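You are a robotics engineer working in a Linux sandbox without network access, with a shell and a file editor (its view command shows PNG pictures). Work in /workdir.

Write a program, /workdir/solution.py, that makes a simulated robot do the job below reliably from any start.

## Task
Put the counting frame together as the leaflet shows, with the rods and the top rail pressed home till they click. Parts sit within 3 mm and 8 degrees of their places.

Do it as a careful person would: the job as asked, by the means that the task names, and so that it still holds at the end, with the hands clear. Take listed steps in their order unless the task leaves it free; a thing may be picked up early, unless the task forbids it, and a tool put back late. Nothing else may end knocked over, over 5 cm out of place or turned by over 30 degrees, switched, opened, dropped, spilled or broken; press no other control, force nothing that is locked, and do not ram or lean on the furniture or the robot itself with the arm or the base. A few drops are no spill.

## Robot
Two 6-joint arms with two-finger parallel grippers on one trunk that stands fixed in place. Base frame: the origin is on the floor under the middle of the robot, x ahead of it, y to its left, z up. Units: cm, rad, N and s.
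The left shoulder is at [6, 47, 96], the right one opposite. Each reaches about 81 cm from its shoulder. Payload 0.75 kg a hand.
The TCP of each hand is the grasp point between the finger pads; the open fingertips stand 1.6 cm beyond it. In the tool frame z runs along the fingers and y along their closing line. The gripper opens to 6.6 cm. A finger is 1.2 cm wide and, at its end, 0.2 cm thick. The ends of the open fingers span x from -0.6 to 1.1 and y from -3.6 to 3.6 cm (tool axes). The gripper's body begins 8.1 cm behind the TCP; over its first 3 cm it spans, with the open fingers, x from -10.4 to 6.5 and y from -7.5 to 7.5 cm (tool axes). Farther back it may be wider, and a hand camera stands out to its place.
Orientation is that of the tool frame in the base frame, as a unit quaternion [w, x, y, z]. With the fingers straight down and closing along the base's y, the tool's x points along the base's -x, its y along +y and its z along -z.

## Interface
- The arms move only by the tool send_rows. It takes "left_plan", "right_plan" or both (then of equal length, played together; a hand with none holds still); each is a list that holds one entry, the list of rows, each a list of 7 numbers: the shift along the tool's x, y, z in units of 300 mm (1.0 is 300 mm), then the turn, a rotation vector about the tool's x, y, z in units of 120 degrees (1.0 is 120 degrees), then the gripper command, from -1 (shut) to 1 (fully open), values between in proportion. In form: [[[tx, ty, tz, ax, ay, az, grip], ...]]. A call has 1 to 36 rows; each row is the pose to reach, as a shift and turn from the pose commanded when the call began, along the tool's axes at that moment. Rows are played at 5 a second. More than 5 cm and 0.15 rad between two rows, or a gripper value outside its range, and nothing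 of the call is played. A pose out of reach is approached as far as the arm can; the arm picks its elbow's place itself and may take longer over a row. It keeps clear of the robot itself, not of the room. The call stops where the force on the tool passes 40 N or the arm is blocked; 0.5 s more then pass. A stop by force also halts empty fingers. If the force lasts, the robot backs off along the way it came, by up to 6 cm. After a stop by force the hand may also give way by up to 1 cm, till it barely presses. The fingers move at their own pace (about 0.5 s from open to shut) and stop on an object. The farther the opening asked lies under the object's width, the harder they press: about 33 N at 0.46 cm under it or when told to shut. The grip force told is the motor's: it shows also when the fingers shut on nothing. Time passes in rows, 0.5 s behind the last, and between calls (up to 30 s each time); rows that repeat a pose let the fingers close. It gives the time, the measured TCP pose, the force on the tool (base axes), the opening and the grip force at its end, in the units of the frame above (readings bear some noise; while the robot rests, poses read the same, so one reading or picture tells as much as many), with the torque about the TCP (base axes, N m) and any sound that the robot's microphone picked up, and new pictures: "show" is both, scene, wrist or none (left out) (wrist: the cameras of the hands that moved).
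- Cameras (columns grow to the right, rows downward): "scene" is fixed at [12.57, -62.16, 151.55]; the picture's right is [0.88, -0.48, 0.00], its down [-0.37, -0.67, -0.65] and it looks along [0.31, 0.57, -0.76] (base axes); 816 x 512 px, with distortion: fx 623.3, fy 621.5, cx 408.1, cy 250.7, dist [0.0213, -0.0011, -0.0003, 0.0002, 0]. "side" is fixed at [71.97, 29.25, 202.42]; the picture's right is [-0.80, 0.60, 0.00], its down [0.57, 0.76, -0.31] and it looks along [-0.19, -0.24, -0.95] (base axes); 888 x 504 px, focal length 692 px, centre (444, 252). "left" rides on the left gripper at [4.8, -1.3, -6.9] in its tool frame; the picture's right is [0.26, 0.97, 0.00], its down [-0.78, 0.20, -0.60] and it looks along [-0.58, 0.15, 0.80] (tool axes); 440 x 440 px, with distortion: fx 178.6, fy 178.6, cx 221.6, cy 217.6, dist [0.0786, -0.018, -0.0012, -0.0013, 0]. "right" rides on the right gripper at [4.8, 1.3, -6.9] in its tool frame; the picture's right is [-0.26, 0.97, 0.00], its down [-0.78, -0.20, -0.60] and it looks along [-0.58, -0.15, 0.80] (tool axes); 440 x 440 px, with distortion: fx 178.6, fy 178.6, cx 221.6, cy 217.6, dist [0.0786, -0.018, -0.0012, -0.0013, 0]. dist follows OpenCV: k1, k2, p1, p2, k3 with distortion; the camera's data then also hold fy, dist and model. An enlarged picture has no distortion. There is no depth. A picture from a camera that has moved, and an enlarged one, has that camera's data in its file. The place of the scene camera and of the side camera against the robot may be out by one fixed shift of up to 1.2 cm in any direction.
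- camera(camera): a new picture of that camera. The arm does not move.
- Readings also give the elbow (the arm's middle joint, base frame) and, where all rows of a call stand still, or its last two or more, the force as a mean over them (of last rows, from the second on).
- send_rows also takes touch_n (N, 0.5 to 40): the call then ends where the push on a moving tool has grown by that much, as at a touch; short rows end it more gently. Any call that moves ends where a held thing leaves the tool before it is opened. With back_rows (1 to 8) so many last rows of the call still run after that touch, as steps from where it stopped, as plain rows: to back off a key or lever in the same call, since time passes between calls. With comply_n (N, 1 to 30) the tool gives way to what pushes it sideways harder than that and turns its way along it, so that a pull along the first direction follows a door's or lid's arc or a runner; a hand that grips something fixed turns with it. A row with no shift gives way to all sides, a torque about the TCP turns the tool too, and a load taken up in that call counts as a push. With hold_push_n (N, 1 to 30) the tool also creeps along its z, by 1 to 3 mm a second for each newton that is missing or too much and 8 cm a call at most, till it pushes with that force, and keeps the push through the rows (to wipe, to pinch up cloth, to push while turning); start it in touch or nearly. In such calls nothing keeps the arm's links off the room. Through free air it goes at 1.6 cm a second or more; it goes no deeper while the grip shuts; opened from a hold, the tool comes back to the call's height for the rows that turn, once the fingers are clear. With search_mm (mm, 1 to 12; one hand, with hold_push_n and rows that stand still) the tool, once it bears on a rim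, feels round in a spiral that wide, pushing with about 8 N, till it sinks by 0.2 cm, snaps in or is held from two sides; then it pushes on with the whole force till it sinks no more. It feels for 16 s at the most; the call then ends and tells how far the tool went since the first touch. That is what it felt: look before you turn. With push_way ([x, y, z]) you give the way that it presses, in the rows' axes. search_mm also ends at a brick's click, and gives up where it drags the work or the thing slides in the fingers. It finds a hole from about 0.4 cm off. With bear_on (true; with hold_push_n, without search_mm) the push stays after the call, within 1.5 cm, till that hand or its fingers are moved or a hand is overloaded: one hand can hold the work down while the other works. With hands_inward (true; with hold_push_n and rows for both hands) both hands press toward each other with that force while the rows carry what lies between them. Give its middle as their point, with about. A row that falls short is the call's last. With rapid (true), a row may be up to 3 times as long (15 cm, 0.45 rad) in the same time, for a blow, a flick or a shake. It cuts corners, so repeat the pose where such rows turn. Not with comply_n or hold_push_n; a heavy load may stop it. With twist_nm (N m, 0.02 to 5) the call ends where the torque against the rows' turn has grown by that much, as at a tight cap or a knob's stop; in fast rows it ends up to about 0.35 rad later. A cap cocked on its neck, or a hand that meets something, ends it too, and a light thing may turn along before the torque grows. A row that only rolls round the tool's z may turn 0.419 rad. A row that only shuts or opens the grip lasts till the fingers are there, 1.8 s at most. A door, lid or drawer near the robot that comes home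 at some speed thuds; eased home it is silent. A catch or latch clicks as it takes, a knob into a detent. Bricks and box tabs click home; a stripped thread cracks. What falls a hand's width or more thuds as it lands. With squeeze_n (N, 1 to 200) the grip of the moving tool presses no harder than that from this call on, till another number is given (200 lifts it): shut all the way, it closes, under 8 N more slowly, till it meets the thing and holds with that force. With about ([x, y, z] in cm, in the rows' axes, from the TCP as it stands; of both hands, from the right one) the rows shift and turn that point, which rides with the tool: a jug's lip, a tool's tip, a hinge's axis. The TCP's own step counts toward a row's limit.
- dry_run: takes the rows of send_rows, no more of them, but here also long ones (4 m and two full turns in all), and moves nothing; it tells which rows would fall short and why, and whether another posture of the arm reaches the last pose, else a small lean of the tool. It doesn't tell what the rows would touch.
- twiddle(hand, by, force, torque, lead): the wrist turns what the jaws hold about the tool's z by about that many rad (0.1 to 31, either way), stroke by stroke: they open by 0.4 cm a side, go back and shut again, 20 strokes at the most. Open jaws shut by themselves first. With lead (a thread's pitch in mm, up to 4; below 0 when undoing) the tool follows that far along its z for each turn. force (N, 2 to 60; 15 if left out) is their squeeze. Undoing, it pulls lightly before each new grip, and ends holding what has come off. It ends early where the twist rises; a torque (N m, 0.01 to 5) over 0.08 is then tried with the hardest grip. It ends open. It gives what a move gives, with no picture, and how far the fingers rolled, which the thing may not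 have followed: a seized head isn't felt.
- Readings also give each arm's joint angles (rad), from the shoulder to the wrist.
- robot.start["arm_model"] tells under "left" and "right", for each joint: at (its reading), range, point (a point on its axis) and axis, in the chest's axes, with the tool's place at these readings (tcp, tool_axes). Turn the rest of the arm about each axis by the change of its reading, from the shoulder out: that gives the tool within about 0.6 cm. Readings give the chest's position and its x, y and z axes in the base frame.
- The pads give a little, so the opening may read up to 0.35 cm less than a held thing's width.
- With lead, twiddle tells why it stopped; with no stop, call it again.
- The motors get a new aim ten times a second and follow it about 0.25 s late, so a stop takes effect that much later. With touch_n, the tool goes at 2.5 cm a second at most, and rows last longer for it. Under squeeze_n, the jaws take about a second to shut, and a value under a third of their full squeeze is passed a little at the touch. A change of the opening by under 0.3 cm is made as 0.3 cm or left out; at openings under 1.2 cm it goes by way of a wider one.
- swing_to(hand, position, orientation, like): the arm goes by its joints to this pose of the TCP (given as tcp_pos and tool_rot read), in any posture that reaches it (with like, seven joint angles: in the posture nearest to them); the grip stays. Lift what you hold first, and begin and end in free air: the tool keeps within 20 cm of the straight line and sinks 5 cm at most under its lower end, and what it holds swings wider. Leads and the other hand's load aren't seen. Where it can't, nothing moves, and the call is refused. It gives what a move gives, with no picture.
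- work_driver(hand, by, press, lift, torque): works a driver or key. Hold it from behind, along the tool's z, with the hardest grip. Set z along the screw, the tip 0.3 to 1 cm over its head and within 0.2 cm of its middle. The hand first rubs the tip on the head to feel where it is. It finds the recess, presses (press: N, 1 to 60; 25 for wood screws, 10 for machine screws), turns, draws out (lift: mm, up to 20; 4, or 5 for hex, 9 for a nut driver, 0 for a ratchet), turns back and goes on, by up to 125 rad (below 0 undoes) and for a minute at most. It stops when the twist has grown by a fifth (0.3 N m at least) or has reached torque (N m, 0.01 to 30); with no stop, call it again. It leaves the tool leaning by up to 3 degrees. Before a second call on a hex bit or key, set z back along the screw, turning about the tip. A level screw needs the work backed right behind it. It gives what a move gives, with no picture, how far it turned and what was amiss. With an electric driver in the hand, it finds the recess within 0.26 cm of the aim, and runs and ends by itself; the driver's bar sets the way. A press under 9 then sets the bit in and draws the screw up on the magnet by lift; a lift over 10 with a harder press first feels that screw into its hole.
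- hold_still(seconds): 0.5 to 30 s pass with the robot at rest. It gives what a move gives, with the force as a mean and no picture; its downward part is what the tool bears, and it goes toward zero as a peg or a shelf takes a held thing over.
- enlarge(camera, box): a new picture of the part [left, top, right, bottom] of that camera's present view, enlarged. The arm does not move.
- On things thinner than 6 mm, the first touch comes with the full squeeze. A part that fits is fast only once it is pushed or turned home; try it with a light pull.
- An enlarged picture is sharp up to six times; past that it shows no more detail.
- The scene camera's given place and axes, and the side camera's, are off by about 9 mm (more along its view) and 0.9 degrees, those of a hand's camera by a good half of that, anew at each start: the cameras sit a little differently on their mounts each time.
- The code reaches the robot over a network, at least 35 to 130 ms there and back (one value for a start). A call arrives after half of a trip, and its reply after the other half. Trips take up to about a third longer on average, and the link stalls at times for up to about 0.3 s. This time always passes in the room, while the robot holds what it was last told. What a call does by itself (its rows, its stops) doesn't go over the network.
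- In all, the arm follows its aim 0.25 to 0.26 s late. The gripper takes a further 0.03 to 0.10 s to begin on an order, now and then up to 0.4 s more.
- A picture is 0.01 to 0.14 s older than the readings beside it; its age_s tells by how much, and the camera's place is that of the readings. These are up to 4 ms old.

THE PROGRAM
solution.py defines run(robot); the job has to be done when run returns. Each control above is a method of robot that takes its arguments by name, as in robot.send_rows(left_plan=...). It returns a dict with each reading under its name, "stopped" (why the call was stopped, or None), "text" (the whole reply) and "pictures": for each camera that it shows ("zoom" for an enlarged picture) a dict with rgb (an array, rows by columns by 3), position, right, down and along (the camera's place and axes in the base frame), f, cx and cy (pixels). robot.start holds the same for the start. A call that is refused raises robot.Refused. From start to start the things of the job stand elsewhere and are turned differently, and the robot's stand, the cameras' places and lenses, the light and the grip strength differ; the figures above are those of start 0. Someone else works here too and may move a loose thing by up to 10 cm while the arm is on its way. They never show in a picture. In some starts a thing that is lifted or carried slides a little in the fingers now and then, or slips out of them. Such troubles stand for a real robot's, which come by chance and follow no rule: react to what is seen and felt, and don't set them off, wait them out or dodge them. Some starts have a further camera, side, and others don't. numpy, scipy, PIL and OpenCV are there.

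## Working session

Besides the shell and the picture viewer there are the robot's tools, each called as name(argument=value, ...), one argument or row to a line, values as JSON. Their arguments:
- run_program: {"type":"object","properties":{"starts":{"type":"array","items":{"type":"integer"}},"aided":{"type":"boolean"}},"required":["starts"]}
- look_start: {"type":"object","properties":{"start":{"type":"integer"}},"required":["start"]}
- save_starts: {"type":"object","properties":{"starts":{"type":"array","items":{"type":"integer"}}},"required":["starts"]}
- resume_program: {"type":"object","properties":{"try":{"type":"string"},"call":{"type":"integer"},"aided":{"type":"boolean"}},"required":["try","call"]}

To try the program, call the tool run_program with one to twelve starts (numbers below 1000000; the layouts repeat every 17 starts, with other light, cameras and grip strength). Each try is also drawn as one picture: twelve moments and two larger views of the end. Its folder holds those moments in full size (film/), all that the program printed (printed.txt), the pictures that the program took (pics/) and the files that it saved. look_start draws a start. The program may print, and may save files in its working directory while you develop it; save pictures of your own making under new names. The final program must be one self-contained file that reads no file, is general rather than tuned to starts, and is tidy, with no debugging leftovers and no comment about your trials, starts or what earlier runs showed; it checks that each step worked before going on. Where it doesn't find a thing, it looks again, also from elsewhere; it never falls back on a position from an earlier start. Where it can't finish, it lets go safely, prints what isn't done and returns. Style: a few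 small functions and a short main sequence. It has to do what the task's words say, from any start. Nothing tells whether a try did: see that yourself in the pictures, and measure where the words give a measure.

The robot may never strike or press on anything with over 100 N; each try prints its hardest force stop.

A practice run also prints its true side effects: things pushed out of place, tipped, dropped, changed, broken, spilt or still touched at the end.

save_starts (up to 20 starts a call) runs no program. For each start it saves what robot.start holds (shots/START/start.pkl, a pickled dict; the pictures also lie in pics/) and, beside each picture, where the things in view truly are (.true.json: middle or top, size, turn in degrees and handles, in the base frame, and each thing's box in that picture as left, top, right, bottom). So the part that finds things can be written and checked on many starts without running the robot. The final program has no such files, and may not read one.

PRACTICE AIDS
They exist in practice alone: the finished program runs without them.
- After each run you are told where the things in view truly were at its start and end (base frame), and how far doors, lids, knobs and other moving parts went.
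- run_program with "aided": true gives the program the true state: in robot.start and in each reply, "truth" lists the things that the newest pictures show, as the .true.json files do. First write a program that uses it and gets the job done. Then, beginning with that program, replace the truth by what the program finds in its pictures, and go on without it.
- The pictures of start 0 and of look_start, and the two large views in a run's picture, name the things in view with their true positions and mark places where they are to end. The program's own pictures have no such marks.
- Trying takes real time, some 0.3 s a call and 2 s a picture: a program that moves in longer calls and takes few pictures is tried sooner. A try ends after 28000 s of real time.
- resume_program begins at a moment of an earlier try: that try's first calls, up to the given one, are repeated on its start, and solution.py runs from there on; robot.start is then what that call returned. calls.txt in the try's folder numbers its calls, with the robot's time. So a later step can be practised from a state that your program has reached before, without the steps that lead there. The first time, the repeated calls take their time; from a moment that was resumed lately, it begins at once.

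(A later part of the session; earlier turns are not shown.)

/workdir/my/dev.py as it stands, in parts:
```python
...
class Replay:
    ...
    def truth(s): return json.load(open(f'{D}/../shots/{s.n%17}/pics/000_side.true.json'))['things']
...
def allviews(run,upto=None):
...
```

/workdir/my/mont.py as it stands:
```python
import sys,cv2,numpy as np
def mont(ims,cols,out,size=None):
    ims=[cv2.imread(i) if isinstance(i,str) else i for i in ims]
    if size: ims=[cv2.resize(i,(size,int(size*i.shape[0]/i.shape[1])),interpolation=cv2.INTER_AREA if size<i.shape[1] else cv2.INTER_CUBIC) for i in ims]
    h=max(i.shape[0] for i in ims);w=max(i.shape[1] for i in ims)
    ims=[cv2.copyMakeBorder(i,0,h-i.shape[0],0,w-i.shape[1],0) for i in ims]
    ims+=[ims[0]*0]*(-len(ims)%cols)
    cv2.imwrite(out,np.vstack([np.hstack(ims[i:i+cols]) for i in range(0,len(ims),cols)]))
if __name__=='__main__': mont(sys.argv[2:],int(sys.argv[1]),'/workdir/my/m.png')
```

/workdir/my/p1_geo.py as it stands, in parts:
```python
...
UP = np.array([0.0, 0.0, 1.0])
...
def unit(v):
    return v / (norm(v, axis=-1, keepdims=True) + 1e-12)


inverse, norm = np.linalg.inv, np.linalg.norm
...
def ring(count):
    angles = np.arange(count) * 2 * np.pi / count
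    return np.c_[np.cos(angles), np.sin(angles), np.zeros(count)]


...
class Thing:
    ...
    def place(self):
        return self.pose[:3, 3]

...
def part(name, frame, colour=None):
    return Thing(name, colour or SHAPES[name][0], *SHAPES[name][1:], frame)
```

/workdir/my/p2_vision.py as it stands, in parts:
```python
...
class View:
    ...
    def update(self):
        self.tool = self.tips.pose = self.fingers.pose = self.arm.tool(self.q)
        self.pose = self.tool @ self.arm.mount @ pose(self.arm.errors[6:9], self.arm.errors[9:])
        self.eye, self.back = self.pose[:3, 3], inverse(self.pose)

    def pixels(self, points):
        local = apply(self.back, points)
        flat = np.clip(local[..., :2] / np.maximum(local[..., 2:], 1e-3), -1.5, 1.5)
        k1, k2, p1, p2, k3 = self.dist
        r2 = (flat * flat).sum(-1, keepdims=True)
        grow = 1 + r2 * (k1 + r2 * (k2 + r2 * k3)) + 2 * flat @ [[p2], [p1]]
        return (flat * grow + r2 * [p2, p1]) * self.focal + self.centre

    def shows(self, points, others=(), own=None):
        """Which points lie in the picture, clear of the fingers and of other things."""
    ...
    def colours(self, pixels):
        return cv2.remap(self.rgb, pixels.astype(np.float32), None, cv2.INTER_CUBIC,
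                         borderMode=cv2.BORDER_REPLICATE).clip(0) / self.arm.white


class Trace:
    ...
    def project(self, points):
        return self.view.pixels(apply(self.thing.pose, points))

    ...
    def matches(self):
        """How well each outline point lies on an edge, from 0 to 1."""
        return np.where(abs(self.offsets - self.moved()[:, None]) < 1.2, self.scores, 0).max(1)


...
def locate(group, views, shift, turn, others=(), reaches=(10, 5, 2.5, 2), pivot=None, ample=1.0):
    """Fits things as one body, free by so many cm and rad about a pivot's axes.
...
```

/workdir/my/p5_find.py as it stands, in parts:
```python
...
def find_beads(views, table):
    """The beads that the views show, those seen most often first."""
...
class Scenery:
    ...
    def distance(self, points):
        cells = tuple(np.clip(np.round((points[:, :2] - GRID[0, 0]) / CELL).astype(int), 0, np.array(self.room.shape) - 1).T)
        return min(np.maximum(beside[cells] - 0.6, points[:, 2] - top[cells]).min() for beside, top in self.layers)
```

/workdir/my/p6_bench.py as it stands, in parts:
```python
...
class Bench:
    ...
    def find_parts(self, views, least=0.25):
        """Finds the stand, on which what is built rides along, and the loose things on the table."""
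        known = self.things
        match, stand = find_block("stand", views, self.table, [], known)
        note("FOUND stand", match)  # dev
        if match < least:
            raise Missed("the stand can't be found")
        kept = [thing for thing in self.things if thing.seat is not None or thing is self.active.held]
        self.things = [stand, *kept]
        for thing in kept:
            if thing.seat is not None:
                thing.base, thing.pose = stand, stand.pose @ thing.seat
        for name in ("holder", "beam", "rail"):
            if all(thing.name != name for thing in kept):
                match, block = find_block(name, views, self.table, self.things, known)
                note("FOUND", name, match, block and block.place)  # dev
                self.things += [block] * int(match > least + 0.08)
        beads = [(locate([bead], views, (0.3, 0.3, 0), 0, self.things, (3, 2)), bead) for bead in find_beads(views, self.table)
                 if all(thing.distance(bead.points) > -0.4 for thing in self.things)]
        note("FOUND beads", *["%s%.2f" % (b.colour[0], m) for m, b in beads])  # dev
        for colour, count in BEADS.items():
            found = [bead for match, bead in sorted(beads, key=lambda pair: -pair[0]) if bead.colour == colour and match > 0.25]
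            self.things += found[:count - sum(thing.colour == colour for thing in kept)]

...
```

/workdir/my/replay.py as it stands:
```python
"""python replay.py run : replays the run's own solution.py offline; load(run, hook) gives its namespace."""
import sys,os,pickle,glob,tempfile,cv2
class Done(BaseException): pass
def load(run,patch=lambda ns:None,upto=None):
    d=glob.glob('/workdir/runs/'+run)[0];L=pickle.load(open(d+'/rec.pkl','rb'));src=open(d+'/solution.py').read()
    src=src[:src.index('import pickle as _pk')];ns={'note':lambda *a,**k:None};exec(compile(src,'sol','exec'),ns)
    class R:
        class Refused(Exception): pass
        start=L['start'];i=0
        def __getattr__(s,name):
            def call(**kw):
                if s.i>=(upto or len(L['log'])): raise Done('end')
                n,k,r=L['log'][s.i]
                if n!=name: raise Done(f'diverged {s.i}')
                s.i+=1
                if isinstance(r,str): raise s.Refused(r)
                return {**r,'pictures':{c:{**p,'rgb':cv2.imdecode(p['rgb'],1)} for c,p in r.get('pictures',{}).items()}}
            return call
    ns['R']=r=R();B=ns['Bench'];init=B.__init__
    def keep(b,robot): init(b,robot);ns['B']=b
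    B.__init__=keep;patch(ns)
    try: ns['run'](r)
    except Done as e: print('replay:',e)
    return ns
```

View /workdir/my/m.png

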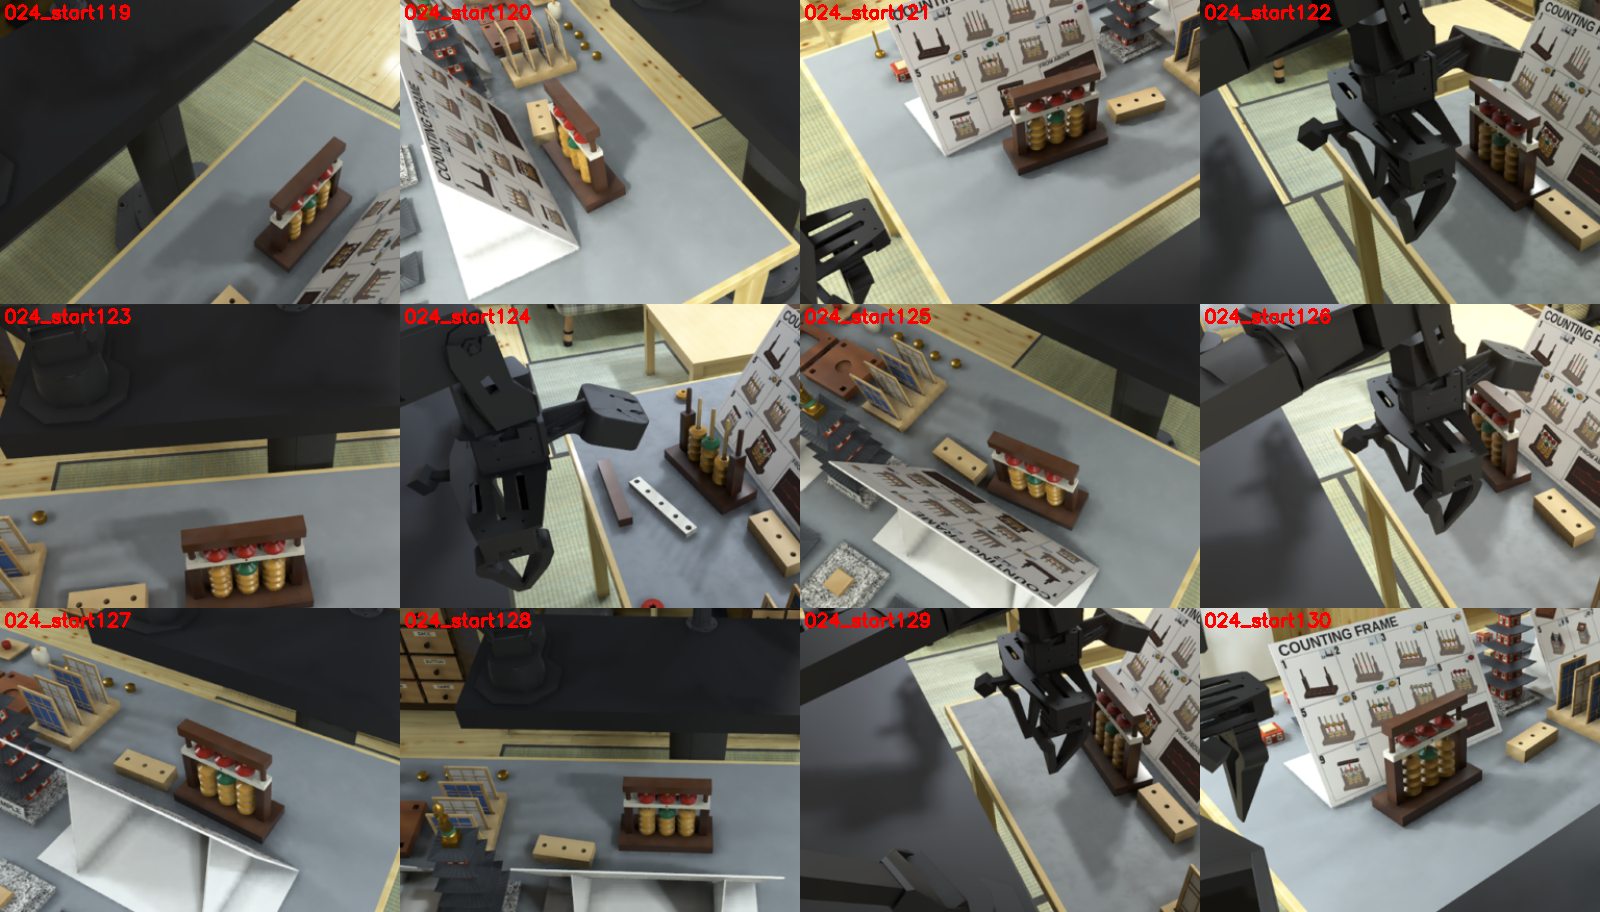

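```bash
cd /workdir/my; cat > t_124.py <<'E'
from replay import *
import numpy as np,sys
from mont import mont
np.set_printoptions(precision=2,suppress=True,linewidth=200)
def patch(ns):
    fr=ns['Bench'].find_rods
    def f(b,views):
        ns['V']=views;raise Done('x')
    ns['Bench'].find_rods=f
ns=load('024_start124',patch);B=ns['B'];V=ns['V'];ims=[]
for bead in ns['find_beads'](V,B.table):
    m=ns['locate']([bead],V,(.3,.3,0),0,B.things[:4],(3,2));tr=ns['locate'].traces
    f=ns['locate']([bead],V,(.3,.3,0),0,B.things[:4],(3,2),ample=0.3)
    print(bead.colour,bead.place,round(m,2),round(f,2),' '.join('%s%.2f'%(t.view.arm.side[0],t.matches().mean()) for t in tr))
    if abs(bead.place[0]-63.8)<1.5 and bead.place[1]>15:
        for t in tr:
            c=t.project(t.points).mean(0).astype(int);im=cv2.getRectSubPix(t.view.rgb,(50,50),tuple(map(float,c)))
            ims.append(cv2.resize(im.clip(0,255).astype('u1')[...,::-1],(200,200),interpolation=cv2.INTER_CUBIC))
            lg=np.log(t.view.colours(t.view.pixels(bead.place+ns['ring'](8)*1.2+[0,0,.6])[None])[0]+.03);print('   ',(lg[:,0]-lg[:,1]),(lg[:,1]-lg[:,2]))
print([a.white for a in B.arms])
cv2.imwrite('m.png',np.hstack(ims))
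E
python t_124.py; for s in 122 127 129; do echo $s; awk '/sight stand/{gsub(/[\[\]]/," "); if ($5*$5+$6*$6>0.09) print}' ../runs/024_start$s/log.txt | cut -c1-80; grep -E "plan press|LEAN" ../runs/024_start$s/log.txt | cut -c1-90; done
```

```text
replay: x
red [48.86 25.6  73.82] 0.47 0.68 l0.49 l0.52 l0.52 l0.60 l0.42 l0.43 r0.49 r0.46 r0.51 r0.38
yellow [ 52.89 -33.38  73.82] 0.36 0.67 l0.34 l0.50 l0.30 l0.29 r0.35 r0.37 r0.44 r0.42 r0.40 r0.36
green [ 49.63 -23.38  73.82] 0.52 0.76 l0.51 l0.58 l0.49 l0.40 r0.41 r0.56 r0.55 r0.60 r0.47 r0.60
yellow [47.08  9.55 73.82] 0.37 0.64 l0.39 l0.39 l0.55 l0.29 l0.54 l0.63 r0.34 r0.26 r0.23 r0.30
yellow [46.11  3.41 73.82] 0.36 0.66 l0.30 l0.37 l0.50 l0.38 l0.50 r0.29 r0.37 r0.26 r0.32
yellow [37.41  9.24 73.82] 0.38 0.65 l0.29 l0.64 l0.42 l0.55 r0.27 r0.33 r0.19
yellow [ 43.42 -23.58  73.82] 0.36 0.61 l0.16 l0.62 l0.33 l0.21 r0.33 r0.40 r0.54 r0.51 r0.34 r0.52
yellow [ 44.18 -31.41  73.82] 0.36 0.6 l0.18 l0.29 l0.20 r0.36 r0.48 r0.48 r0.52 r0.33 r0.56
red [ 36.93 -31.61  73.82] 0.55 0.73 l0.53 r0.50 r0.58 r0.58 r0.57 r0.86
yellow [39.92 26.15 73.82] 0.38 0.63 l0.38 l0.60 l0.64 l0.38 l0.57 r0.09 r0.22 r0.11
yellow [59.51 11.71 73.82] 0.27 0.55 l0.27 l0.33 l0.32 l0.49 l0.36 r0.12 r0.20 r0.10 r0.23
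red [40.26 15.1  73.82] 0.46 0.66 l0.49 l0.66 l0.47 r0.41 r0.53 r0.27
yellow [ 36.7  -20.13  73.82] 0.34 0.58 l0.19 l0.22 r0.29 r0.63 r0.39
yellow [55.8  19.22 73.82] 0.26 0.54 l0.35 l0.31 l0.38 l0.22 l0.06 l0.33 r0.20 r0.22 r0.20 r0.25
yellow [71.91 -9.53 73.82] 0.16 0.28 l0.35 l0.34 l0.15 l0.19 l0.31 r0.00 r0.00 r0.10 r0.00 r0.00
yellow [63.39 23.64 73.82] 0.22 0.46 l0.22 l0.30 l0.28 l0.20 l0.00 l0.24 r0.23 r0.19 r0.19 r0.22
    [0.22 0.22 0.25 0.24 0.3  0.3  0.27 0.24] [0.36 0.38 0.45 0.44 0.69 0.68 0.57 0.45]
    [0.24 0.26 0.27 0.22 0.3  0.29 0.29 0.26] [0.47 0.56 0.57 0.34 0.78 0.62 0.6  0.56]
    [0.22 0.23 0.27 0.18 0.29 0.32 0.3  0.25] [0.36 0.41 0.54 0.24 0.69 0.76 0.69 0.49]
    [0.16 0.15 0.19 0.21 0.26 0.3  0.31 0.26] [0.22 0.18 0.28 0.3  0.51 0.68 0.72 0.49]
    [0.05 0.2  0.23 0.18 0.23 0.05 0.04 0.05] [0.12 0.31 0.37 0.24 0.43 0.15 0.13 0.14]
    [0.22 0.22 0.25 0.23 0.29 0.31 0.31 0.25] [0.35 0.36 0.46 0.36 0.68 0.77 0.71 0.48]
    [0.18 0.15 0.15 0.16 0.21 0.26 0.26 0.23] [0.34 0.26 0.25 0.28 0.42 0.62 0.64 0.47]
    [0.12 0.11 0.13 0.19 0.22 0.26 0.26 0.24] [0.21 0.16 0.22 0.32 0.42 0.62 0.62 0.52]
    [0.14 0.12 0.13 0.16 0.22 0.27 0.26 0.2 ] [0.23 0.18 0.21 0.27 0.44 0.64 0.58 0.38]
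    [0.2  0.19 0.17 0.16 0.2  0.26 0.26 0.22] [0.35 0.34 0.29 0.27 0.37 0.59 0.6  0.44]
yellow [72.15 -3.98 73.82] 0.08 0.15 l0.02 l0.01 l0.02 l0.02 l0.00 l0.00 r0.32 r0.09 r0.10 r0.01 r0.22 r0.12
[array([135.47, 142.08, 149.52]), array([123.14, 132.1 , 140.54])]
122
 260  sight stand 0.87   0.4  -0.15 -0.08   -0.64  0.26  v68
 494  sight stand 0.86   0.44 -0.12 -0.04   -0.52  0.13  v131
[57] plan press 0.99 right [0.58 0.82] (0.3, -0.7, 0.2)
[60] LEAN [0.16 0.04 0.  ]
[99] plan press 0.99 right [0.92 0.39] (0.3, -0.7, 0.2)
[103] LEAN [0.17 0.07 0.  ]
[147] plan press 0.98 right [0.92 0.39] (0.3, -0.7, 0.2)
[151] LEAN [ 0.02 -0.01  0.  ]
[823] plan press 0.98 right [0.82 0.57] (0.83, 0, 1.6)
127
 61  sight stand 0.69  -0.24 -0.2   0.05   0.52 0.62  v11
 107  sight stand 0.8  -0.24 -0.33  0.08   1.13 1.33  v25
 149  sight stand 0.87  -0.25 -0.18  0.06   0.98 0.45  v39
 348  sight stand 0.89   0.32 -0.17 -0.02   0.09 0.08  v95
[57] plan press 0.96 right [0.76 0.65] (0.3, -0.7, 0.2)
[61] LEAN [ 0.18  0.03 -0.  ]
[103] plan press 1.0 right [0.76 0.65] (0.3, -0.7, 0.2)
[107] LEAN [ 0.07 -0.04  0.  ]
[145] plan press 1.0 right [0.84 0.54] (0.3, -0.7, 0.2)
[149] LEAN [0.04 0.07 0.  ]
[759] plan press 1.0 left [ 0.65 -0.76] (0.83, 0, 1.6)
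129
[57] plan press 1.0 right [0.85 0.53] (0.3, -0.7, 0.2)
[61] LEAN [ 0.03 -0.03  0.  ]
[102] plan press 0.97 right [0.76 0.65] (0.3, -0.7, 0.2)
[105] LEAN [0.06 0.05 0.  ]
[147] plan press 1.0 right [0.91 0.41] (0.3, -0.7, 0.2)
[151] LEAN [0.05 0.06 0.  ]
[792] plan press 0.99 right [0.79 0.61] (0.83, 0, 1.6)
```

View /workdir/my/m.png

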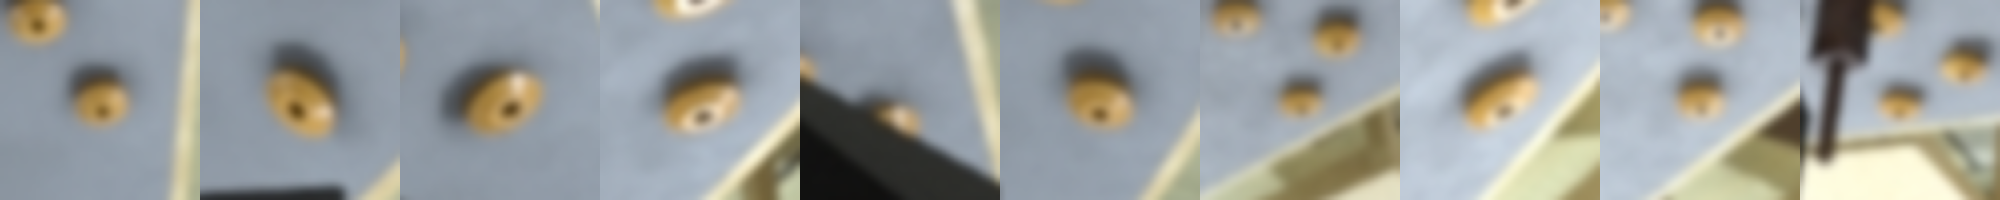

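```bash
cd /workdir/my; ls ../runs | tr '\n' ' ' | cut -c1-2500; cat > t_score.py <<'E'
from dev import *
import re
out=[]
for d in sys.argv[2:]:
    run=d.split('/')[-1]
    R,arms,V=allviews(run,33);C=pickle.load(open(R.dir+'/rec.pkl','rb')).get('cal')
    if not C: continue
    V=[v for v in V if not v.enlarged][:14]
    for s,a in arms.items(): a.errors,a.white=C['err'][s],C['white'][s]
    for v in V: v.update()
    T=[part(a,c,b) for a,b,c in C['things'] if a!='bead'];tz=C['table']
    true=np.array([t['centre'][:2] if 'centre' in t else t['middle'][:2] for t in R.truth() if 'bead' in t['name']])
    for bead in find_beads(V,tz):
        if not all(t.distance(bead.points)>-0.4 for t in T): continue
        m=locate([bead],V,(.3,.3,0),0,T,(3,2));tr=locate.traces
        row=dict(run=run,c=bead.colour,p=bead.place.copy(),d=norm(true-bead.place[:2],axis=1).min(),m=m,per=[(t.matches(),t.weights) for t in tr],cols=[])
        for v in V:
            top=bead.place+UP*0.9
            if v.shows(top[None],T)[0]:
                P=np.r_[top[None],bead.place+ring(12)*1.25+UP*.7,bead.place+ring(12)*3.0-UP*.8]
                row['cols'].append((v.colours(v.pixels(P)[None])[0],v.shows(P,T),unit(v.eye-top)[2],norm(v.eye-top)))
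        out.append(row)
pickle.dump(out,open(sys.argv[1],'wb'))
E
python - <<'E'
import json;print([t for t in json.load(open('/workdir/shots/0/pics/000_side.true.json'))['things']][1])
E
time (python t_score.py /tmp/sc_a.pkl ../runs/024_* ../runs/023_* & python t_score.py /tmp/sc_b.pkl ../runs/022_* ../runs/021_* ../runs/020_*; wait)
```

```text
002_start0 003_start0 004_start0 005_start1 005_start6 006_start0 007_start0 007_start10 007_start16 007_start5 008_start10 009_start0 010_start10 011_start10 012_start10 013_start10 014_start10 015_start0 016_start0 016_start5 017_start1 017_start2 017_start3 017_start5 018_start0 018_start2 018_start3 018_start4 019_start0 019_start1 019_start10 019_start5 019_start6 019_start7 019_start8 019_start9 020_start0 020_start1 020_start11 020_start12 020_start13 020_start14 020_start15 020_start16 020_start8 021_start11 022_start13 022_start14 022_start15 022_start16 023_start104 023_start105 023_start106 023_start110 023_start117 023_start118 023_start13 023_start14 023_start16 024_start119 024_start120 024_start121 024_start122 024_start123 024_start124 024_start125 024_start126 024_start127 024_start128 024_start129 024_start130 
{'name': 'yellow counting bead', 'centre': [44.4, 18.6, 73.9], 'size': [3.6, 3.6, 1.9], 'yaw': -119.0, 'tilt': 0, 'foot_top_z': [73.0, 74.9], 'box': [515, 332, 534, 352]}
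real	0m58.282s
user	1m42.405s
sys	0m1.621s
```

```bash
cd /workdir/my; cat > t_score2.py <<'E'
from dev import *
D=pickle.load(open('/tmp/sc_a.pkl','rb'))+pickle.load(open('/tmp/sc_b.pkl','rb'))
def amp(r,a): return sum(np.minimum(m/a,1)@w for m,w in r['per'])/(8+sum(len(m) for m,w in r['per']))
def top(r,a,k=3):
    s=sorted([np.minimum(m/a,1)@w/(4+len(m)) for m,w in r['per']])[::-1];return sum(s[:k])/k
def hole(r):
    s=[1-c[0].mean()/np.median(c[1:13].mean(1)) for c,seen,el,d in r['cols'] if el>0.7];return np.median(s) if s else 0
def grey(r):
    s=np.concatenate([(np.ptp(c[13:],axis=1)<0.17*c[13:].max(1))[seen[13:]] for c,seen,el,d in r['cols']] or [[0]]);return s.mean()
S={'m':lambda r:r['m'],'a.3':lambda r:amp(r,.3),'a.12':lambda r:amp(r,.12),'top':lambda r:top(r,1),'top.3':lambda r:top(r,.3),'hole':hole,'grey':grey,'a.2*g':lambda r:amp(r,.2)*grey(r)}
print(len({r['run'] for r in D}),sum(r['d']<1.6 for r in D),sum(r['d']>=1.6 for r in D))
for k,f in S.items():
    t=np.sort([f(r) for r in D if r['d']<1.6]);n=np.sort([f(r) for r in D if r['d']>=1.6])[::-1]
    print(k,t[:6].round(2),n[:8].round(2))
for r in sorted([r for r in D if r['d']>=1.6],key=lambda r:-amp(r,.12))[:8]: print(r['run'],r['c'],r['p'].round(1),round(r['d'],1),[round(float(f(r)),2) for f in S.values()])
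for r in sorted([r for r in D if r['d']<1.6],key=lambda r:amp(r,.12))[:6]: print(r['run'],r['c'],r['p'].round(1),round(r['d'],1),[round(float(f(r)),2) for f in S.values()])
import collections;print({k:v for k,v in collections.Counter(r['run'] for r in D if r['d']<1.6).items() if v!=15})
E
python t_score2.py
```

```text
35 525 201
m [0.22 0.25 0.26 0.27 0.27 0.28] [0.23 0.23 0.23 0.22 0.22 0.22 0.22 0.22]
a.3 [0.46 0.49 0.5  0.5  0.52 0.52] [0.43 0.43 0.41 0.4  0.39 0.38 0.38 0.37]
a.12 [0.62 0.62 0.63 0.65 0.68 0.68] [0.59 0.58 0.55 0.55 0.55 0.55 0.55 0.54]
top [0.25 0.28 0.31 0.31 0.32 0.33] [0.36 0.36 0.35 0.35 0.34 0.34 0.33 0.33]
top.3 [0.41 0.42 0.42 0.45 0.48 0.48] [0.61 0.58 0.58 0.57 0.57 0.56 0.56 0.55]
hole [0.   0.   0.   0.   0.54 0.56] [0.55 0.42 0.4  0.37 0.35 0.3  0.24 0.24]
grey [0.43 0.45 0.5  0.53 0.53 0.54] [1.   1.   1.   1.   1.   1.   0.96 0.96]
a.2*g [0.33 0.36 0.4  0.41 0.42 0.43] [0.4  0.36 0.36 0.36 0.36 0.35 0.34 0.34]
022_start16 yellow [68.6 -4.4 73.9] 21.4 [0.23, 0.43, 0.59, 0.34, 0.57, 0.0, 0.27, 0.13]
023_start117 yellow [68.1 -1.4 74. ] 24.9 [0.23, 0.43, 0.58, 0.35, 0.61, 0.0, 0.22, 0.11]
020_start11 yellow [61.2 -5.4 73.6] 17.0 [0.2, 0.38, 0.55, 0.35, 0.58, -0.99, 0.39, 0.18]
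020_start15 yellow [68.  -1.6 73.9] 25.0 [0.22, 0.41, 0.55, 0.33, 0.54, 0.0, 0.25, 0.12]
024_start125 yellow [67.4 -1.3 73.7] 22.6 [0.21, 0.39, 0.55, 0.33, 0.55, 0.0, 0.26, 0.12]
020_start16 yellow [68.3 -5.5 73.9] 21.9 [0.2, 0.38, 0.55, 0.32, 0.55, 0.0, 0.29, 0.13]
022_start15 yellow [68.  -1.5 74. ] 24.9 [0.21, 0.4, 0.55, 0.33, 0.56, 0.0, 0.26, 0.12]
023_start16 yellow [68.3 -5.5 73.9] 21.9 [0.19, 0.37, 0.54, 0.29, 0.52, 0.0, 0.29, 0.13]
024_start125 red [70.5 23.5 73.7] 0.9 [0.34, 0.49, 0.62, 0.52, 0.72, 0.0, 0.82, 0.44]
024_start130 red [65.1 18.9 73.7] 0.8 [0.33, 0.5, 0.62, 0.49, 0.71, 0.66, 0.82, 0.45]
024_start124 yellow [63.4 23.6 73.8] 0.8 [0.22, 0.46, 0.63, 0.25, 0.54, 0.59, 0.78, 0.41]
024_start119 yellow [66.6 17.3 73.8] 0.6 [0.25, 0.5, 0.65, 0.31, 0.6, 0.0, 0.76, 0.43]
024_start127 yellow [57.3 24.4 73.6] 0.9 [0.27, 0.52, 0.68, 0.34, 0.58, 0.56, 0.83, 0.49]
023_start110 yellow [57.4 24.3 73.7] 0.9 [0.28, 0.52, 0.68, 0.32, 0.6, 0.78, 0.84, 0.49]
{}
```

```bash
cd /workdir/my; cat >> t_score2.py <<'E'
print('----')
for k,f in {'a.3':S['a.3'],'mix':lambda r:amp(r,.3)*min(1,2*grey(r))}.items():
    gaps=sorted((round(min(f(r) for r in D if r['run']==run and r['d']<1.6)-max([0]+[f(r) for r in D if r['run']==run and r['d']>=1.6]),2),run) for run in {r['run'] for r in D})
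    print(k,[(float(a),b) for a,b in gaps[:4]],[(r['run'],r['p'][:2].round(),round(float(f(r)),2)) for r in sorted([r for r in D if r['d']>=1.6],key=lambda r:-f(r))[:5]],min(f(r) for r in D if r['d']<1.6))
E
python t_score2.py | sed -n '/----/,$p'; for n in stand holder beam rail rod; do echo $n $(cat ../runs/02[34]_*/log.txt | grep "FOUND $n" | awk '$4>0.1{print $4}' | sort -n | head -12); done; for k in "sight bead" "sight stand" "sight rod" "sight holder" "sight beam" "sight rail" "held bead" "held rod" "held beam" "held rail" "INSPECT bead" "INSPECT rod" "INSPECT beam" "INSPECT rail"; do echo $k $(cat ../runs/02[34]_*/log.txt | grep "$k" | awk '{print $4}' | sort -n | head -40 | uniq -c | awk '{printf "%s(%s) ",$2,$1}' | cut -c1-170); done
```

```text
----
a.3 [(0.1, '024_start125'), (0.15, '024_start127'), (0.18, '024_start124'), (0.19, '020_start11')] [('023_start117', array([68., -1.]), 0.43), ('022_start16', array([69., -4.]), 0.43), ('020_start15', array([68., -2.]), 0.41), ('022_start15', array([68., -1.]), 0.4), ('024_start125', array([67., -1.]), 0.39)] 0.46467319186370765
mix [(0.15, '024_start127'), (0.18, '024_start124'), (0.2, '024_start125'), (0.24, '024_start130')] [('024_start127', array([ 27., -50.]), 0.37), ('023_start106', array([ 31., -60.]), 0.36), ('023_start16', array([ 37., -49.]), 0.34), ('021_start11', array([ 31., -50.]), 0.33), ('022_start15', array([ 35., -51.]), 0.33)] 0.46467319186370765
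stand 0.35 0.39 0.39 0.39 0.4 0.4 0.4 0.4 0.4 0.4 0.41 0.42
holder 0.38 0.38 0.39 0.39 0.39 0.39 0.39 0.39 0.39 0.39 0.39 0.4
beam 0.47 0.47 0.48 0.48 0.52 0.52 0.52 0.53 0.53 0.53 0.53 0.53
rail 0.49 0.49 0.5 0.51 0.51 0.51 0.51 0.52 0.52 0.52 0.52 0.52
rod 0.4 0.41 0.43 0.44 0.47 0.47 0.47 0.47 0.48 0.48 0.48 0.48
sight bead 0.0(2) 0.02(1) 0.04(1) 0.05(1) 0.55(1) 0.59(2) 0.6(1) 0.61(2) 0.62(1) 0.63(5) 0.64(3) 0.65(2) 0.66(5) 0.67(11) 0.68(2)
sight stand 0.52(1) 0.54(3) 0.55(1) 0.57(4) 0.59(2) 0.6(3) 0.61(3) 0.62(2) 0.63(4) 0.64(5) 0.65(8) 0.66(4)
sight rod 0.59(1) 0.62(1) 0.63(1) 0.67(1) 0.7(2) 0.71(1) 0.72(3) 0.73(1) 0.74(2) 0.75(2) 0.77(3) 0.78(6) 0.79(4) 0.8(1) 0.81(9) 0.82(2)
sight holder 0.17(1) 0.4(1) 0.48(1) 0.56(1) 0.58(1) 0.6(1) 0.65(1) 0.69(2) 0.7(1) 0.71(1) 0.73(1) 0.74(3) 0.75(1) 0.76(4) 0.77(3) 0.78(6) 0.79(5) 0.8(6)
sight beam 0.75(1) 0.76(1) 0.79(1) 0.8(2) 0.81(1) 0.82(2) 0.83(3) 0.84(1) 0.85(2) 0.86(8) 0.87(6) 0.88(7) 0.89(5)
sight rail 0.46(1) 0.66(1) 0.68(1) 0.7(2) 0.71(1) 0.72(2) 0.73(3) 0.74(2) 0.75(2) 0.76(2) 0.77(4) 0.78(3) 0.79(4) 0.8(1) 0.81(3) 0.82(1) 0.83(2) 0.85(2) 0.86(1) 0.87(1) 0.88(1)
held bead 0.59(1) 0.6(4) 0.61(9) 0.62(7) 0.63(12) 0.64(7)
held rod 0.64(1) 0.68(1) 0.69(2) 0.7(1) 0.71(6) 0.73(1) 0.74(5) 0.75(9) 0.76(11) 0.77(3)
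held beam 0.74(1) 0.77(2) 0.78(6) 0.79(5) 0.8(7) 0.81(7) 0.82(5) 0.83(7)
held rail 0.69(1) 0.73(1) 0.79(1) 0.8(1) 0.81(2) 0.82(3) 0.83(1) 0.84(4) 0.85(3) 0.86(8) 0.87(5) 0.88(6) 0.89(4)
INSPECT bead 0.06(1) 0.09(1) 0.11(1) 0.14(1) 0.16(1) 0.17(2) 0.18(1) 0.19(2) 0.2(2) 0.21(1) 0.22(1) 0.23(2) 0.24(3) 0.25(5) 0.26(3) 0.27(5) 0.28(2) 0.29(2) 0.3(1) 0.35(1) 0.44(1) 0.62
INSPECT rod 0.2(2) 0.27(1) 0.31(3) 0.71(1) 0.72(1) 0.73(2) 0.75(1) 0.76(1) 0.77(1) 0.78(7) 0.79(7) 0.8(6) 0.81(7)
INSPECT beam 0.35(1) 0.36(1) 0.4(1) 0.67(1) 0.68(2) 0.69(1) 0.7(1) 0.71(1) 0.72(1) 0.73(1) 0.74(5) 0.75(3) 0.76(3)
INSPECT rail 0.72(1) 0.75(1) 0.79(1) 0.81(1) 0.82(3) 0.83(3) 0.84(6) 0.85(8) 0.86(4) 0.87(2) 0.88(3) 0.89(1) 0.9(3)
```

```bash
cd /workdir/my; grep -H -A3 -B2 "sight rail 0.46" ../runs/02[34]_*/log.txt | cut -c1-140; grep -H -E "sight stand 0.5[0-5]|INSPECT bead 0.44|sight bead 0.55" ../runs/02[34]_*/log.txt | cut -c1-140; sed -n '/^\[649\]/,/^\[70[0-9]\]/p' ../runs/024_start119/log.txt | cut -c1-130 | head -50
```

```text
../runs/024_start127/log.txt-[723] come_down [0.16 0.18 0.27]
../runs/024_start127/log.txt-[725]   with left 0.9 [36.33 -4.   72.67] pitch 42 az -90 -93
../runs/024_start127/log.txt:[731] sight rail 0.46 [-0.55  0.16 -0.06] v198
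../runs/024_start127/log.txt-[732] come_down [ 0.3  -0.06 -0.02]
../runs/024_start127/log.txt-[733] come_down [ 0.12 -0.09  0.01]
../runs/024_start127/log.txt-[734] sight rail 0.73 [0.01 0.07 0.11] v199
../runs/023_start13/log.txt:[378] INSPECT bead 0.44 [-0.01  0.    0.11  0.    0.    0.  ] v105
../runs/024_start121/log.txt:[455] sight stand 0.55 [-0.08  0.03  0.14] [-0.77  0.63] v126
../runs/024_start121/log.txt:[701] sight stand 0.54 [-0.01 -0.    0.25] [-0.82  0.15] v195
../runs/024_start123/log.txt:[58] sight stand 0.54 [-0.46 -0.71 -0.15] [2.03 1.47] v11
../runs/024_start124/log.txt:[337] sight bead 0.55 [0.04 0.01 0.01] v93
../runs/024_start126/log.txt:[619] sight stand 0.54 [-0.02  0.24 -0.13] [0.24 0.07] v179
../runs/024_start126/log.txt:[625] sight stand 0.52 [-0.07  0.01  0.05] [0.33 0.27] v181
```

```bash
cd /workdir/my; python - <<'E'
from mont import mont
R='/workdir/runs/'
mont([R+'024_start127/v/198.jpg',R+'024_start121/v/126.jpg',R+'024_start123/v/011.jpg',R+'024_start126/v/181.jpg',R+'023_start13/v/105.jpg',R+'024_start124/v/093.jpg'],3,'/workdir/my/m.png',520)
E
awk -F'[][]' '$2>=655 && $2<=705' ../runs/024_start119/log.txt | cut -c1-130 | head -60
```

```text
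[658] held beam 0.89 [ 0.16  0.   -0.14 -0.01  0.01 -0.01] 2.48 v172
[658] carry 0.72
[662] held beam 0.8 [-0.  0.  0. -0. -0. -0.] 2.48 v173
[662] sight stand 0.76 [ 0.16  0.16 -0.02] [ 0.71 -0.08] v174
[663] come_down [ 0.04 -0.22 -0.16]
[664] come_down [ 0.14  0.02 -0.1 ]
[665] held beam 0.79 [ 0.  0. -0. -0.  0.  0.] 2.48 v175
[665] sight stand 0.8 [0.04 0.01 0.07] [ 0.65 -0.03] v176
[666] come_down [ 0.04  0.07 -0.15]
[667] lowered beam 16.7 [ 0.25 -0.21  0.71 -0.01 -0.02 -0.  ] [12.3  2.  14.6]
[667] BLOCKED (0, 0)
[669] held beam 0.8 [-0.01 -0.   -0.01  0.    0.02  0.  ] 2.48 v177
[669] sight stand 0.73 [0.02 0.04 0.07] [0.56 0.11] v178
[670] come_down [ 0.01  0.03 -0.21]
[671] come_down [ 0.04  0.11 -0.21]
[672] come_down [-0.09 -0.12  0.01]
[673] held beam 0.79 [-0.02  0.    0.03  0.    0.07 -0.  ] 2.48 v179
[673] sight stand 0.83 [-0.03 -0.02 -0.05] [0.56 0.09] v180
[674] come_down [-0.17 -0.09 -0.12]
[675] come_down [0.08 0.07 0.07]
[676] come_down [ 0.06 -0.16  0.24]
[677] come_down [-0.11  0.09 -0.19]
[678] come_down [-0.16 -0.11 -0.25]
[679] lowered beam 16.7 [ 0.14 -0.14  0.52 -0.01 -0.   -0.  ] [ 4.  -1.6  7.9]
[680]   pushed [ 0.07 -0.18  0.42 -0.02 -0.01  0.  ] [ 5.4 -1.8 13.6]
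[681]   pushed [ 0.07 -0.15  0.42 -0.01 -0.01  0.  ] [-6.4 -5.2  5.7]
[681] BLOCKED (-0.17, 0)
[683] held beam 0.8 [-0.01 -0.01  0.01 -0.01  0.    0.  ] 2.48 v181
[683] sight stand 0.77 [-0.02 -0.07  0.02] [0.64 0.13] v182
[684] come_down [0.08 0.12 0.24]
[685] come_down [ 0.09 -0.01  0.14]
[686] held beam 0.81 [ 0.01 -0.   -0.01  0.    0.   -0.  ] 2.48 v183
[686] sight stand 0.78 [ 0.04  0.03 -0.04] [0.46 0.1 ] v184
[687] come_down [ 0.06 -0.07  0.01]
[688] lowered beam 16.7 [ 0.12 -0.13  0.7  -0.01 -0.01  0.  ] [ 7.2  0.6 10.7]
[688] BLOCKED (0.17, 0)
[690] held beam 0.78 [-0.03 -0.    0.03 -0.    0.01  0.01] 2.48 v185
[690] sight stand 0.65 [-0.01  0.08  0.01] [ 0.41 -0.23] v186
[691] come_down [0.21 0.04 0.07]
[692] held beam 0.81 [ 0.01  0.01 -0.03  0.    0.   -0.  ] 2.48 v187
[692] sight stand 0.82 [-0.02 -0.07  0.  ] [0.66 0.15] v188
[693] come_down [ 0.18 -0.    0.16]
[694] come_down [-0.15  0.06 -0.07]
[695] come_down [ 0.14 -0.04 -0.01]
[696] come_down [-0.12  0.11  0.01]
[697] come_down [ 0.13 -0.16  0.2 ]
[698] lowered beam 16.7 [-0.11 -0.1   0.38 -0.   -0.    0.  ] [ 5.4 -0.8  8.3]
[699]   pushed [-0.34  0.17 -1.23  0.    0.02  0.  ] [-7.  -3.8  2.2]
[700]   pushed [-0.25  0.11 -1.11  0.01  0.01 -0.  ] [-4.5 -3.3 -0.1]
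[701] lowered beam 15.7 [-0.22 -0.07 -0.21  0.    0.   -0.  ] [-2.1 -4.   3.8]
[702] lowered beam 14.7 [-0.2  -0.1  -0.   -0.01  0.   -0.  ] [ 4.6 -0.7  5.2]
[703] lowered beam 13.7 [-0.17 -0.08 -0.1  -0.    0.   -0.  ] [ 4.2 -1.2  4.8]
[704] lowered beam 12.7 [-0.14 -0.08 -0.14 -0.    0.   -0.  ] [ 2.9 -0.4  4.6]
[705] lowered beam 11.65 [-0.1  -0.09 -0.03 -0.    0.   -0.  ] [ 5.1 -1.   6.4]
```

View /workdir/my/m.png

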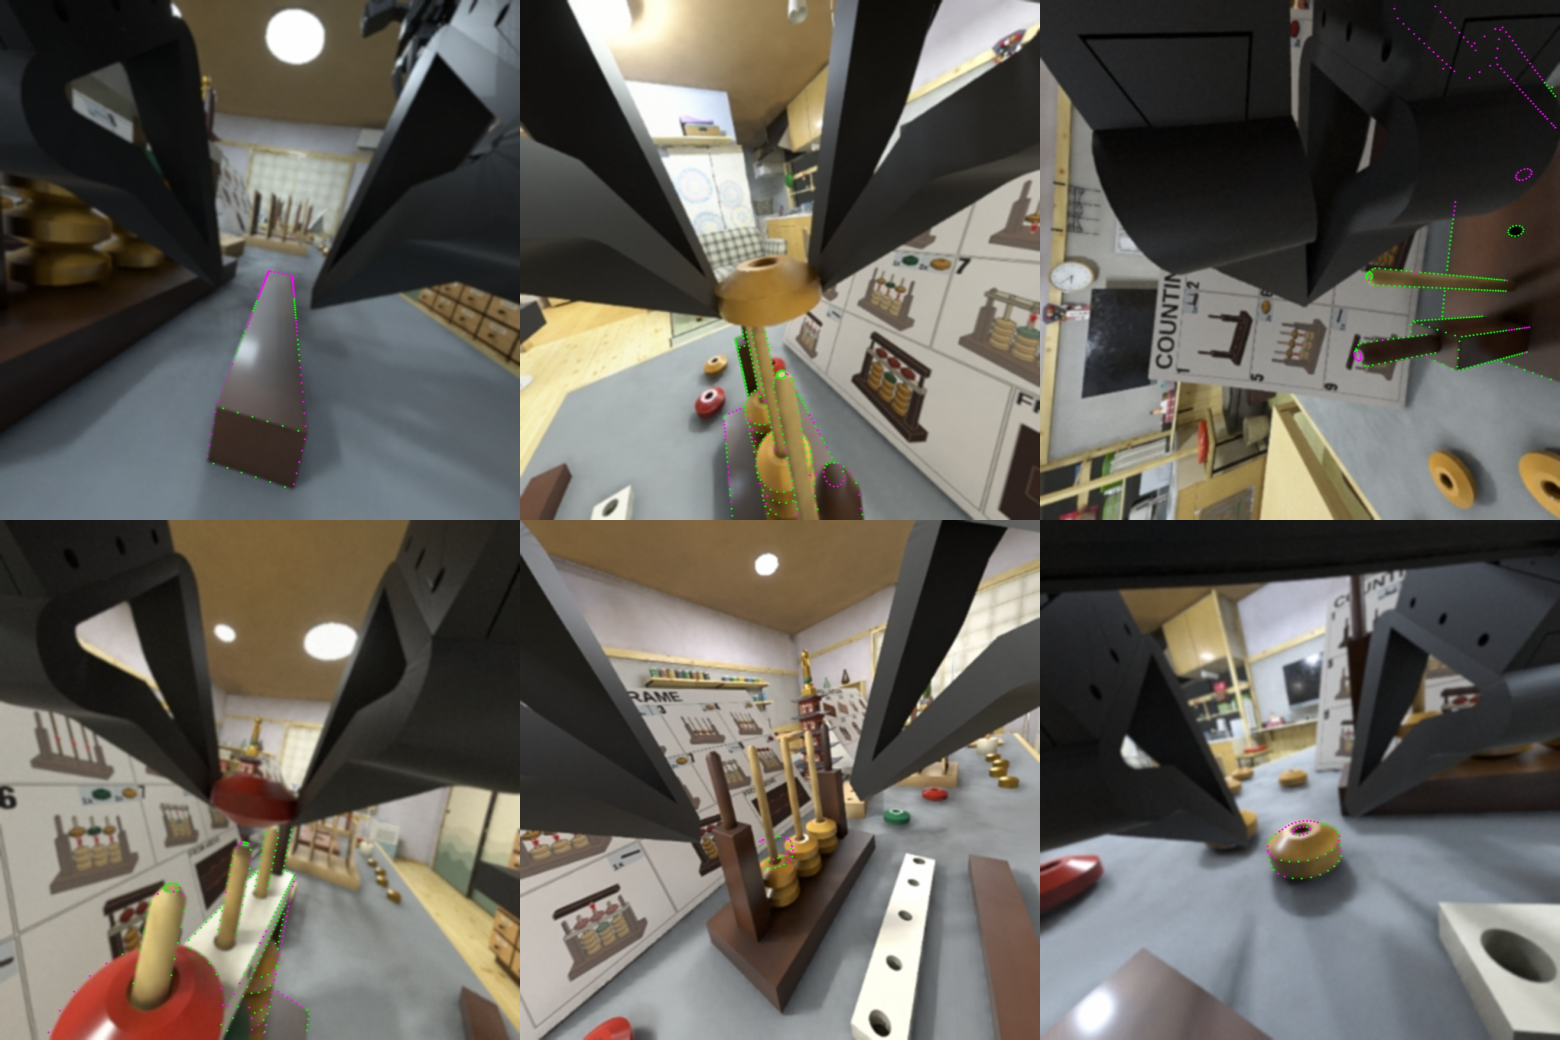

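```bash
cd /workdir/my; awk -F'[][]' '($2>=228 && $2<=260)||($2>=466 && $2<=494)' ../runs/024_start122/log.txt | grep -v come_down | cut -c1-130; echo; awk -F'[][]' '($2>=325 && $2<=348)' ../runs/024_start127/log.txt | grep -v come_down | cut -c1-130
```

```text
[229] sight stand 0.9 [ 0.08  0.02 -0.04] [-0.66  0.08] v59
[229] INSPECT bead 0.75 [-0.02 -0.    0.03  0.    0.    0.  ] v60
[229] PLAN bead yellow 0.89
[229]   with right 0.89 [ 46.13 -23.38  73.95] pitch 35 az 8 79
[232] sight bead 0.81 [-0.03  0.08 -0.1 ] v61
[235] sight bead 0.8 [0.03 0.01 0.03] v62
[236] at grasp [-0.1  -0.   -0.06 -0.    0.   -0.01]
[241] held bead 0.72 [-0.14  0.03  0.02  0.   -0.01  0.  ] 3.42 v63
[241] carry 0.94
[245] held bead 0.69 [ 0.01  0.   -0.    0.    0.    0.  ] 3.42 v64
[245] sight stand 0.76 [-0.04 -0.05  0.1 ] [-0.76 -0.34] v65
[249] held bead 0.68 [-0. -0.  0.  0. -0.  0.] 3.42 v66
[249] sight stand 0.84 [-0.03 -0.   -0.02] [-0.6  -0.26] v67
[251] lowered bead 17.35 [ 0.02 -0.09  0.3  -0.   -0.01 -0.01] [3.  1.4 6.1]
[252]   pushed [-0.1   0.14 -1.23  0.01  0.01  0.  ] [-6.6 -0.8  3. ]
[253]   pushed [-0.05  0.15 -1.2   0.02  0.01  0.  ] [2.4 1.2 0.2]
[254] lowered bead 16.6 [ 0.06 -0.08 -0.48  0.01 -0.   -0.  ] [6.8 3.7 3.8]
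[260] sight stand 0.87 [ 0.4  -0.15 -0.08] [-0.64  0.26] v68
[260] INSPECT bead 0.71 [0.03 0.   0.   0.   0.   0.  ] v69
[260] PLAN bead yellow 0.9
[260]   with right 0.9 [ 52.59 -31.31  73.95] pitch 35 az 40 60
[467] sight bead 0.72 [ 0.01 -0.17 -0.08] v124
[469] sight bead 0.69 [ 0.01  0.01 -0.  ] v125
[470] at grasp [-0.24  0.09 -0.02 -0.   -0.    0.  ]
[475] held bead 0.73 [-0.23  0.04  0.05  0.02 -0.01 -0.01] 3.47 v126
[475] carry 0.94
[479] held bead 0.71 [ 0.01  0.   -0.01 -0.    0.    0.  ] 3.47 v127
[479] sight stand 0.72 [-0.1  -0.02  0.09] [-0.8  -0.34] v128
[483] held bead 0.68 [-0. -0.  0.  0. -0. -0.] 3.47 v129
[483] sight stand 0.79 [-0.01 -0.02 -0.02] [-0.68 -0.17] v130
[485] lowered bead 17.35 [ 0.04 -0.04  0.31 -0.   -0.   -0.  ] [-1.1  0.9  4.7]
[486]   pushed [-0.16  0.12 -0.75  0.01  0.01  0.  ] [4.2 3.7 5.3]
[487]   pushed [-0.07  0.09 -0.83  0.01  0.01 -0.  ] [11.1  5.7  2.8]
[488] lowered bead 16.6 [-0.06  0.03 -0.11  0.    0.    0.  ] [4.5 2.6 4.3]
[489] TEXT heard: thud
[494] sight stand 0.86 [ 0.44 -0.12 -0.04] [-0.52  0.13] v131
[494] INSPECT bead 0.79 [ 0.03  0.   -0.02  0.    0.    0.  ] v132
[494] PLAN bead yellow -0.1
[494] RELAY [54.77  6.75 73.95] left [42.33  4.   73.95]

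[329] held bead 0.71 [-0.08  0.01 -0.08  0.   -0.01  0.  ] 3.45 v90
[329] carry 0.96
[333] held bead 0.73 [ 0.   -0.01  0.02  0.   -0.    0.01] 3.42 v91
[333] sight stand 0.77 [0.06 0.06 0.04] [-0.15 -0.25] v92
[336] held bead 0.73 [ 0.   -0.   -0.    0.   -0.    0.01] 3.42 v93
[336] sight stand 0.82 [-0.08 -0.08 -0.06] [-0.2  -0.13] v94
[339] lowered bead 17.35 [ 0.07 -0.09  0.27 -0.   -0.   -0.  ] [3.7 2.5 6.1]
[340]   pushed [-0.18  0.   -0.65 -0.    0.01 -0.  ] [-1.8 -0.3  2.8]
[341]   pushed [-0.16  0.04 -0.67  0.    0.01 -0.  ] [0.1 1.8 0.8]
[342] lowered bead 16.6 [-0.06 -0.11  0.1  -0.    0.    0.  ] [2.1 1.3 5.2]
[348] sight stand 0.89 [ 0.32 -0.17 -0.02] [0.09 0.08] v95
[348] INSPECT bead 0.77 [ 0.02 -0.    0.02  0.    0.    0.  ] v96
[348] PLAN bead yellow 0.79
[348]   with left 0.79 [24.25 19.65 73.62] pitch 35 az -136 -81
```

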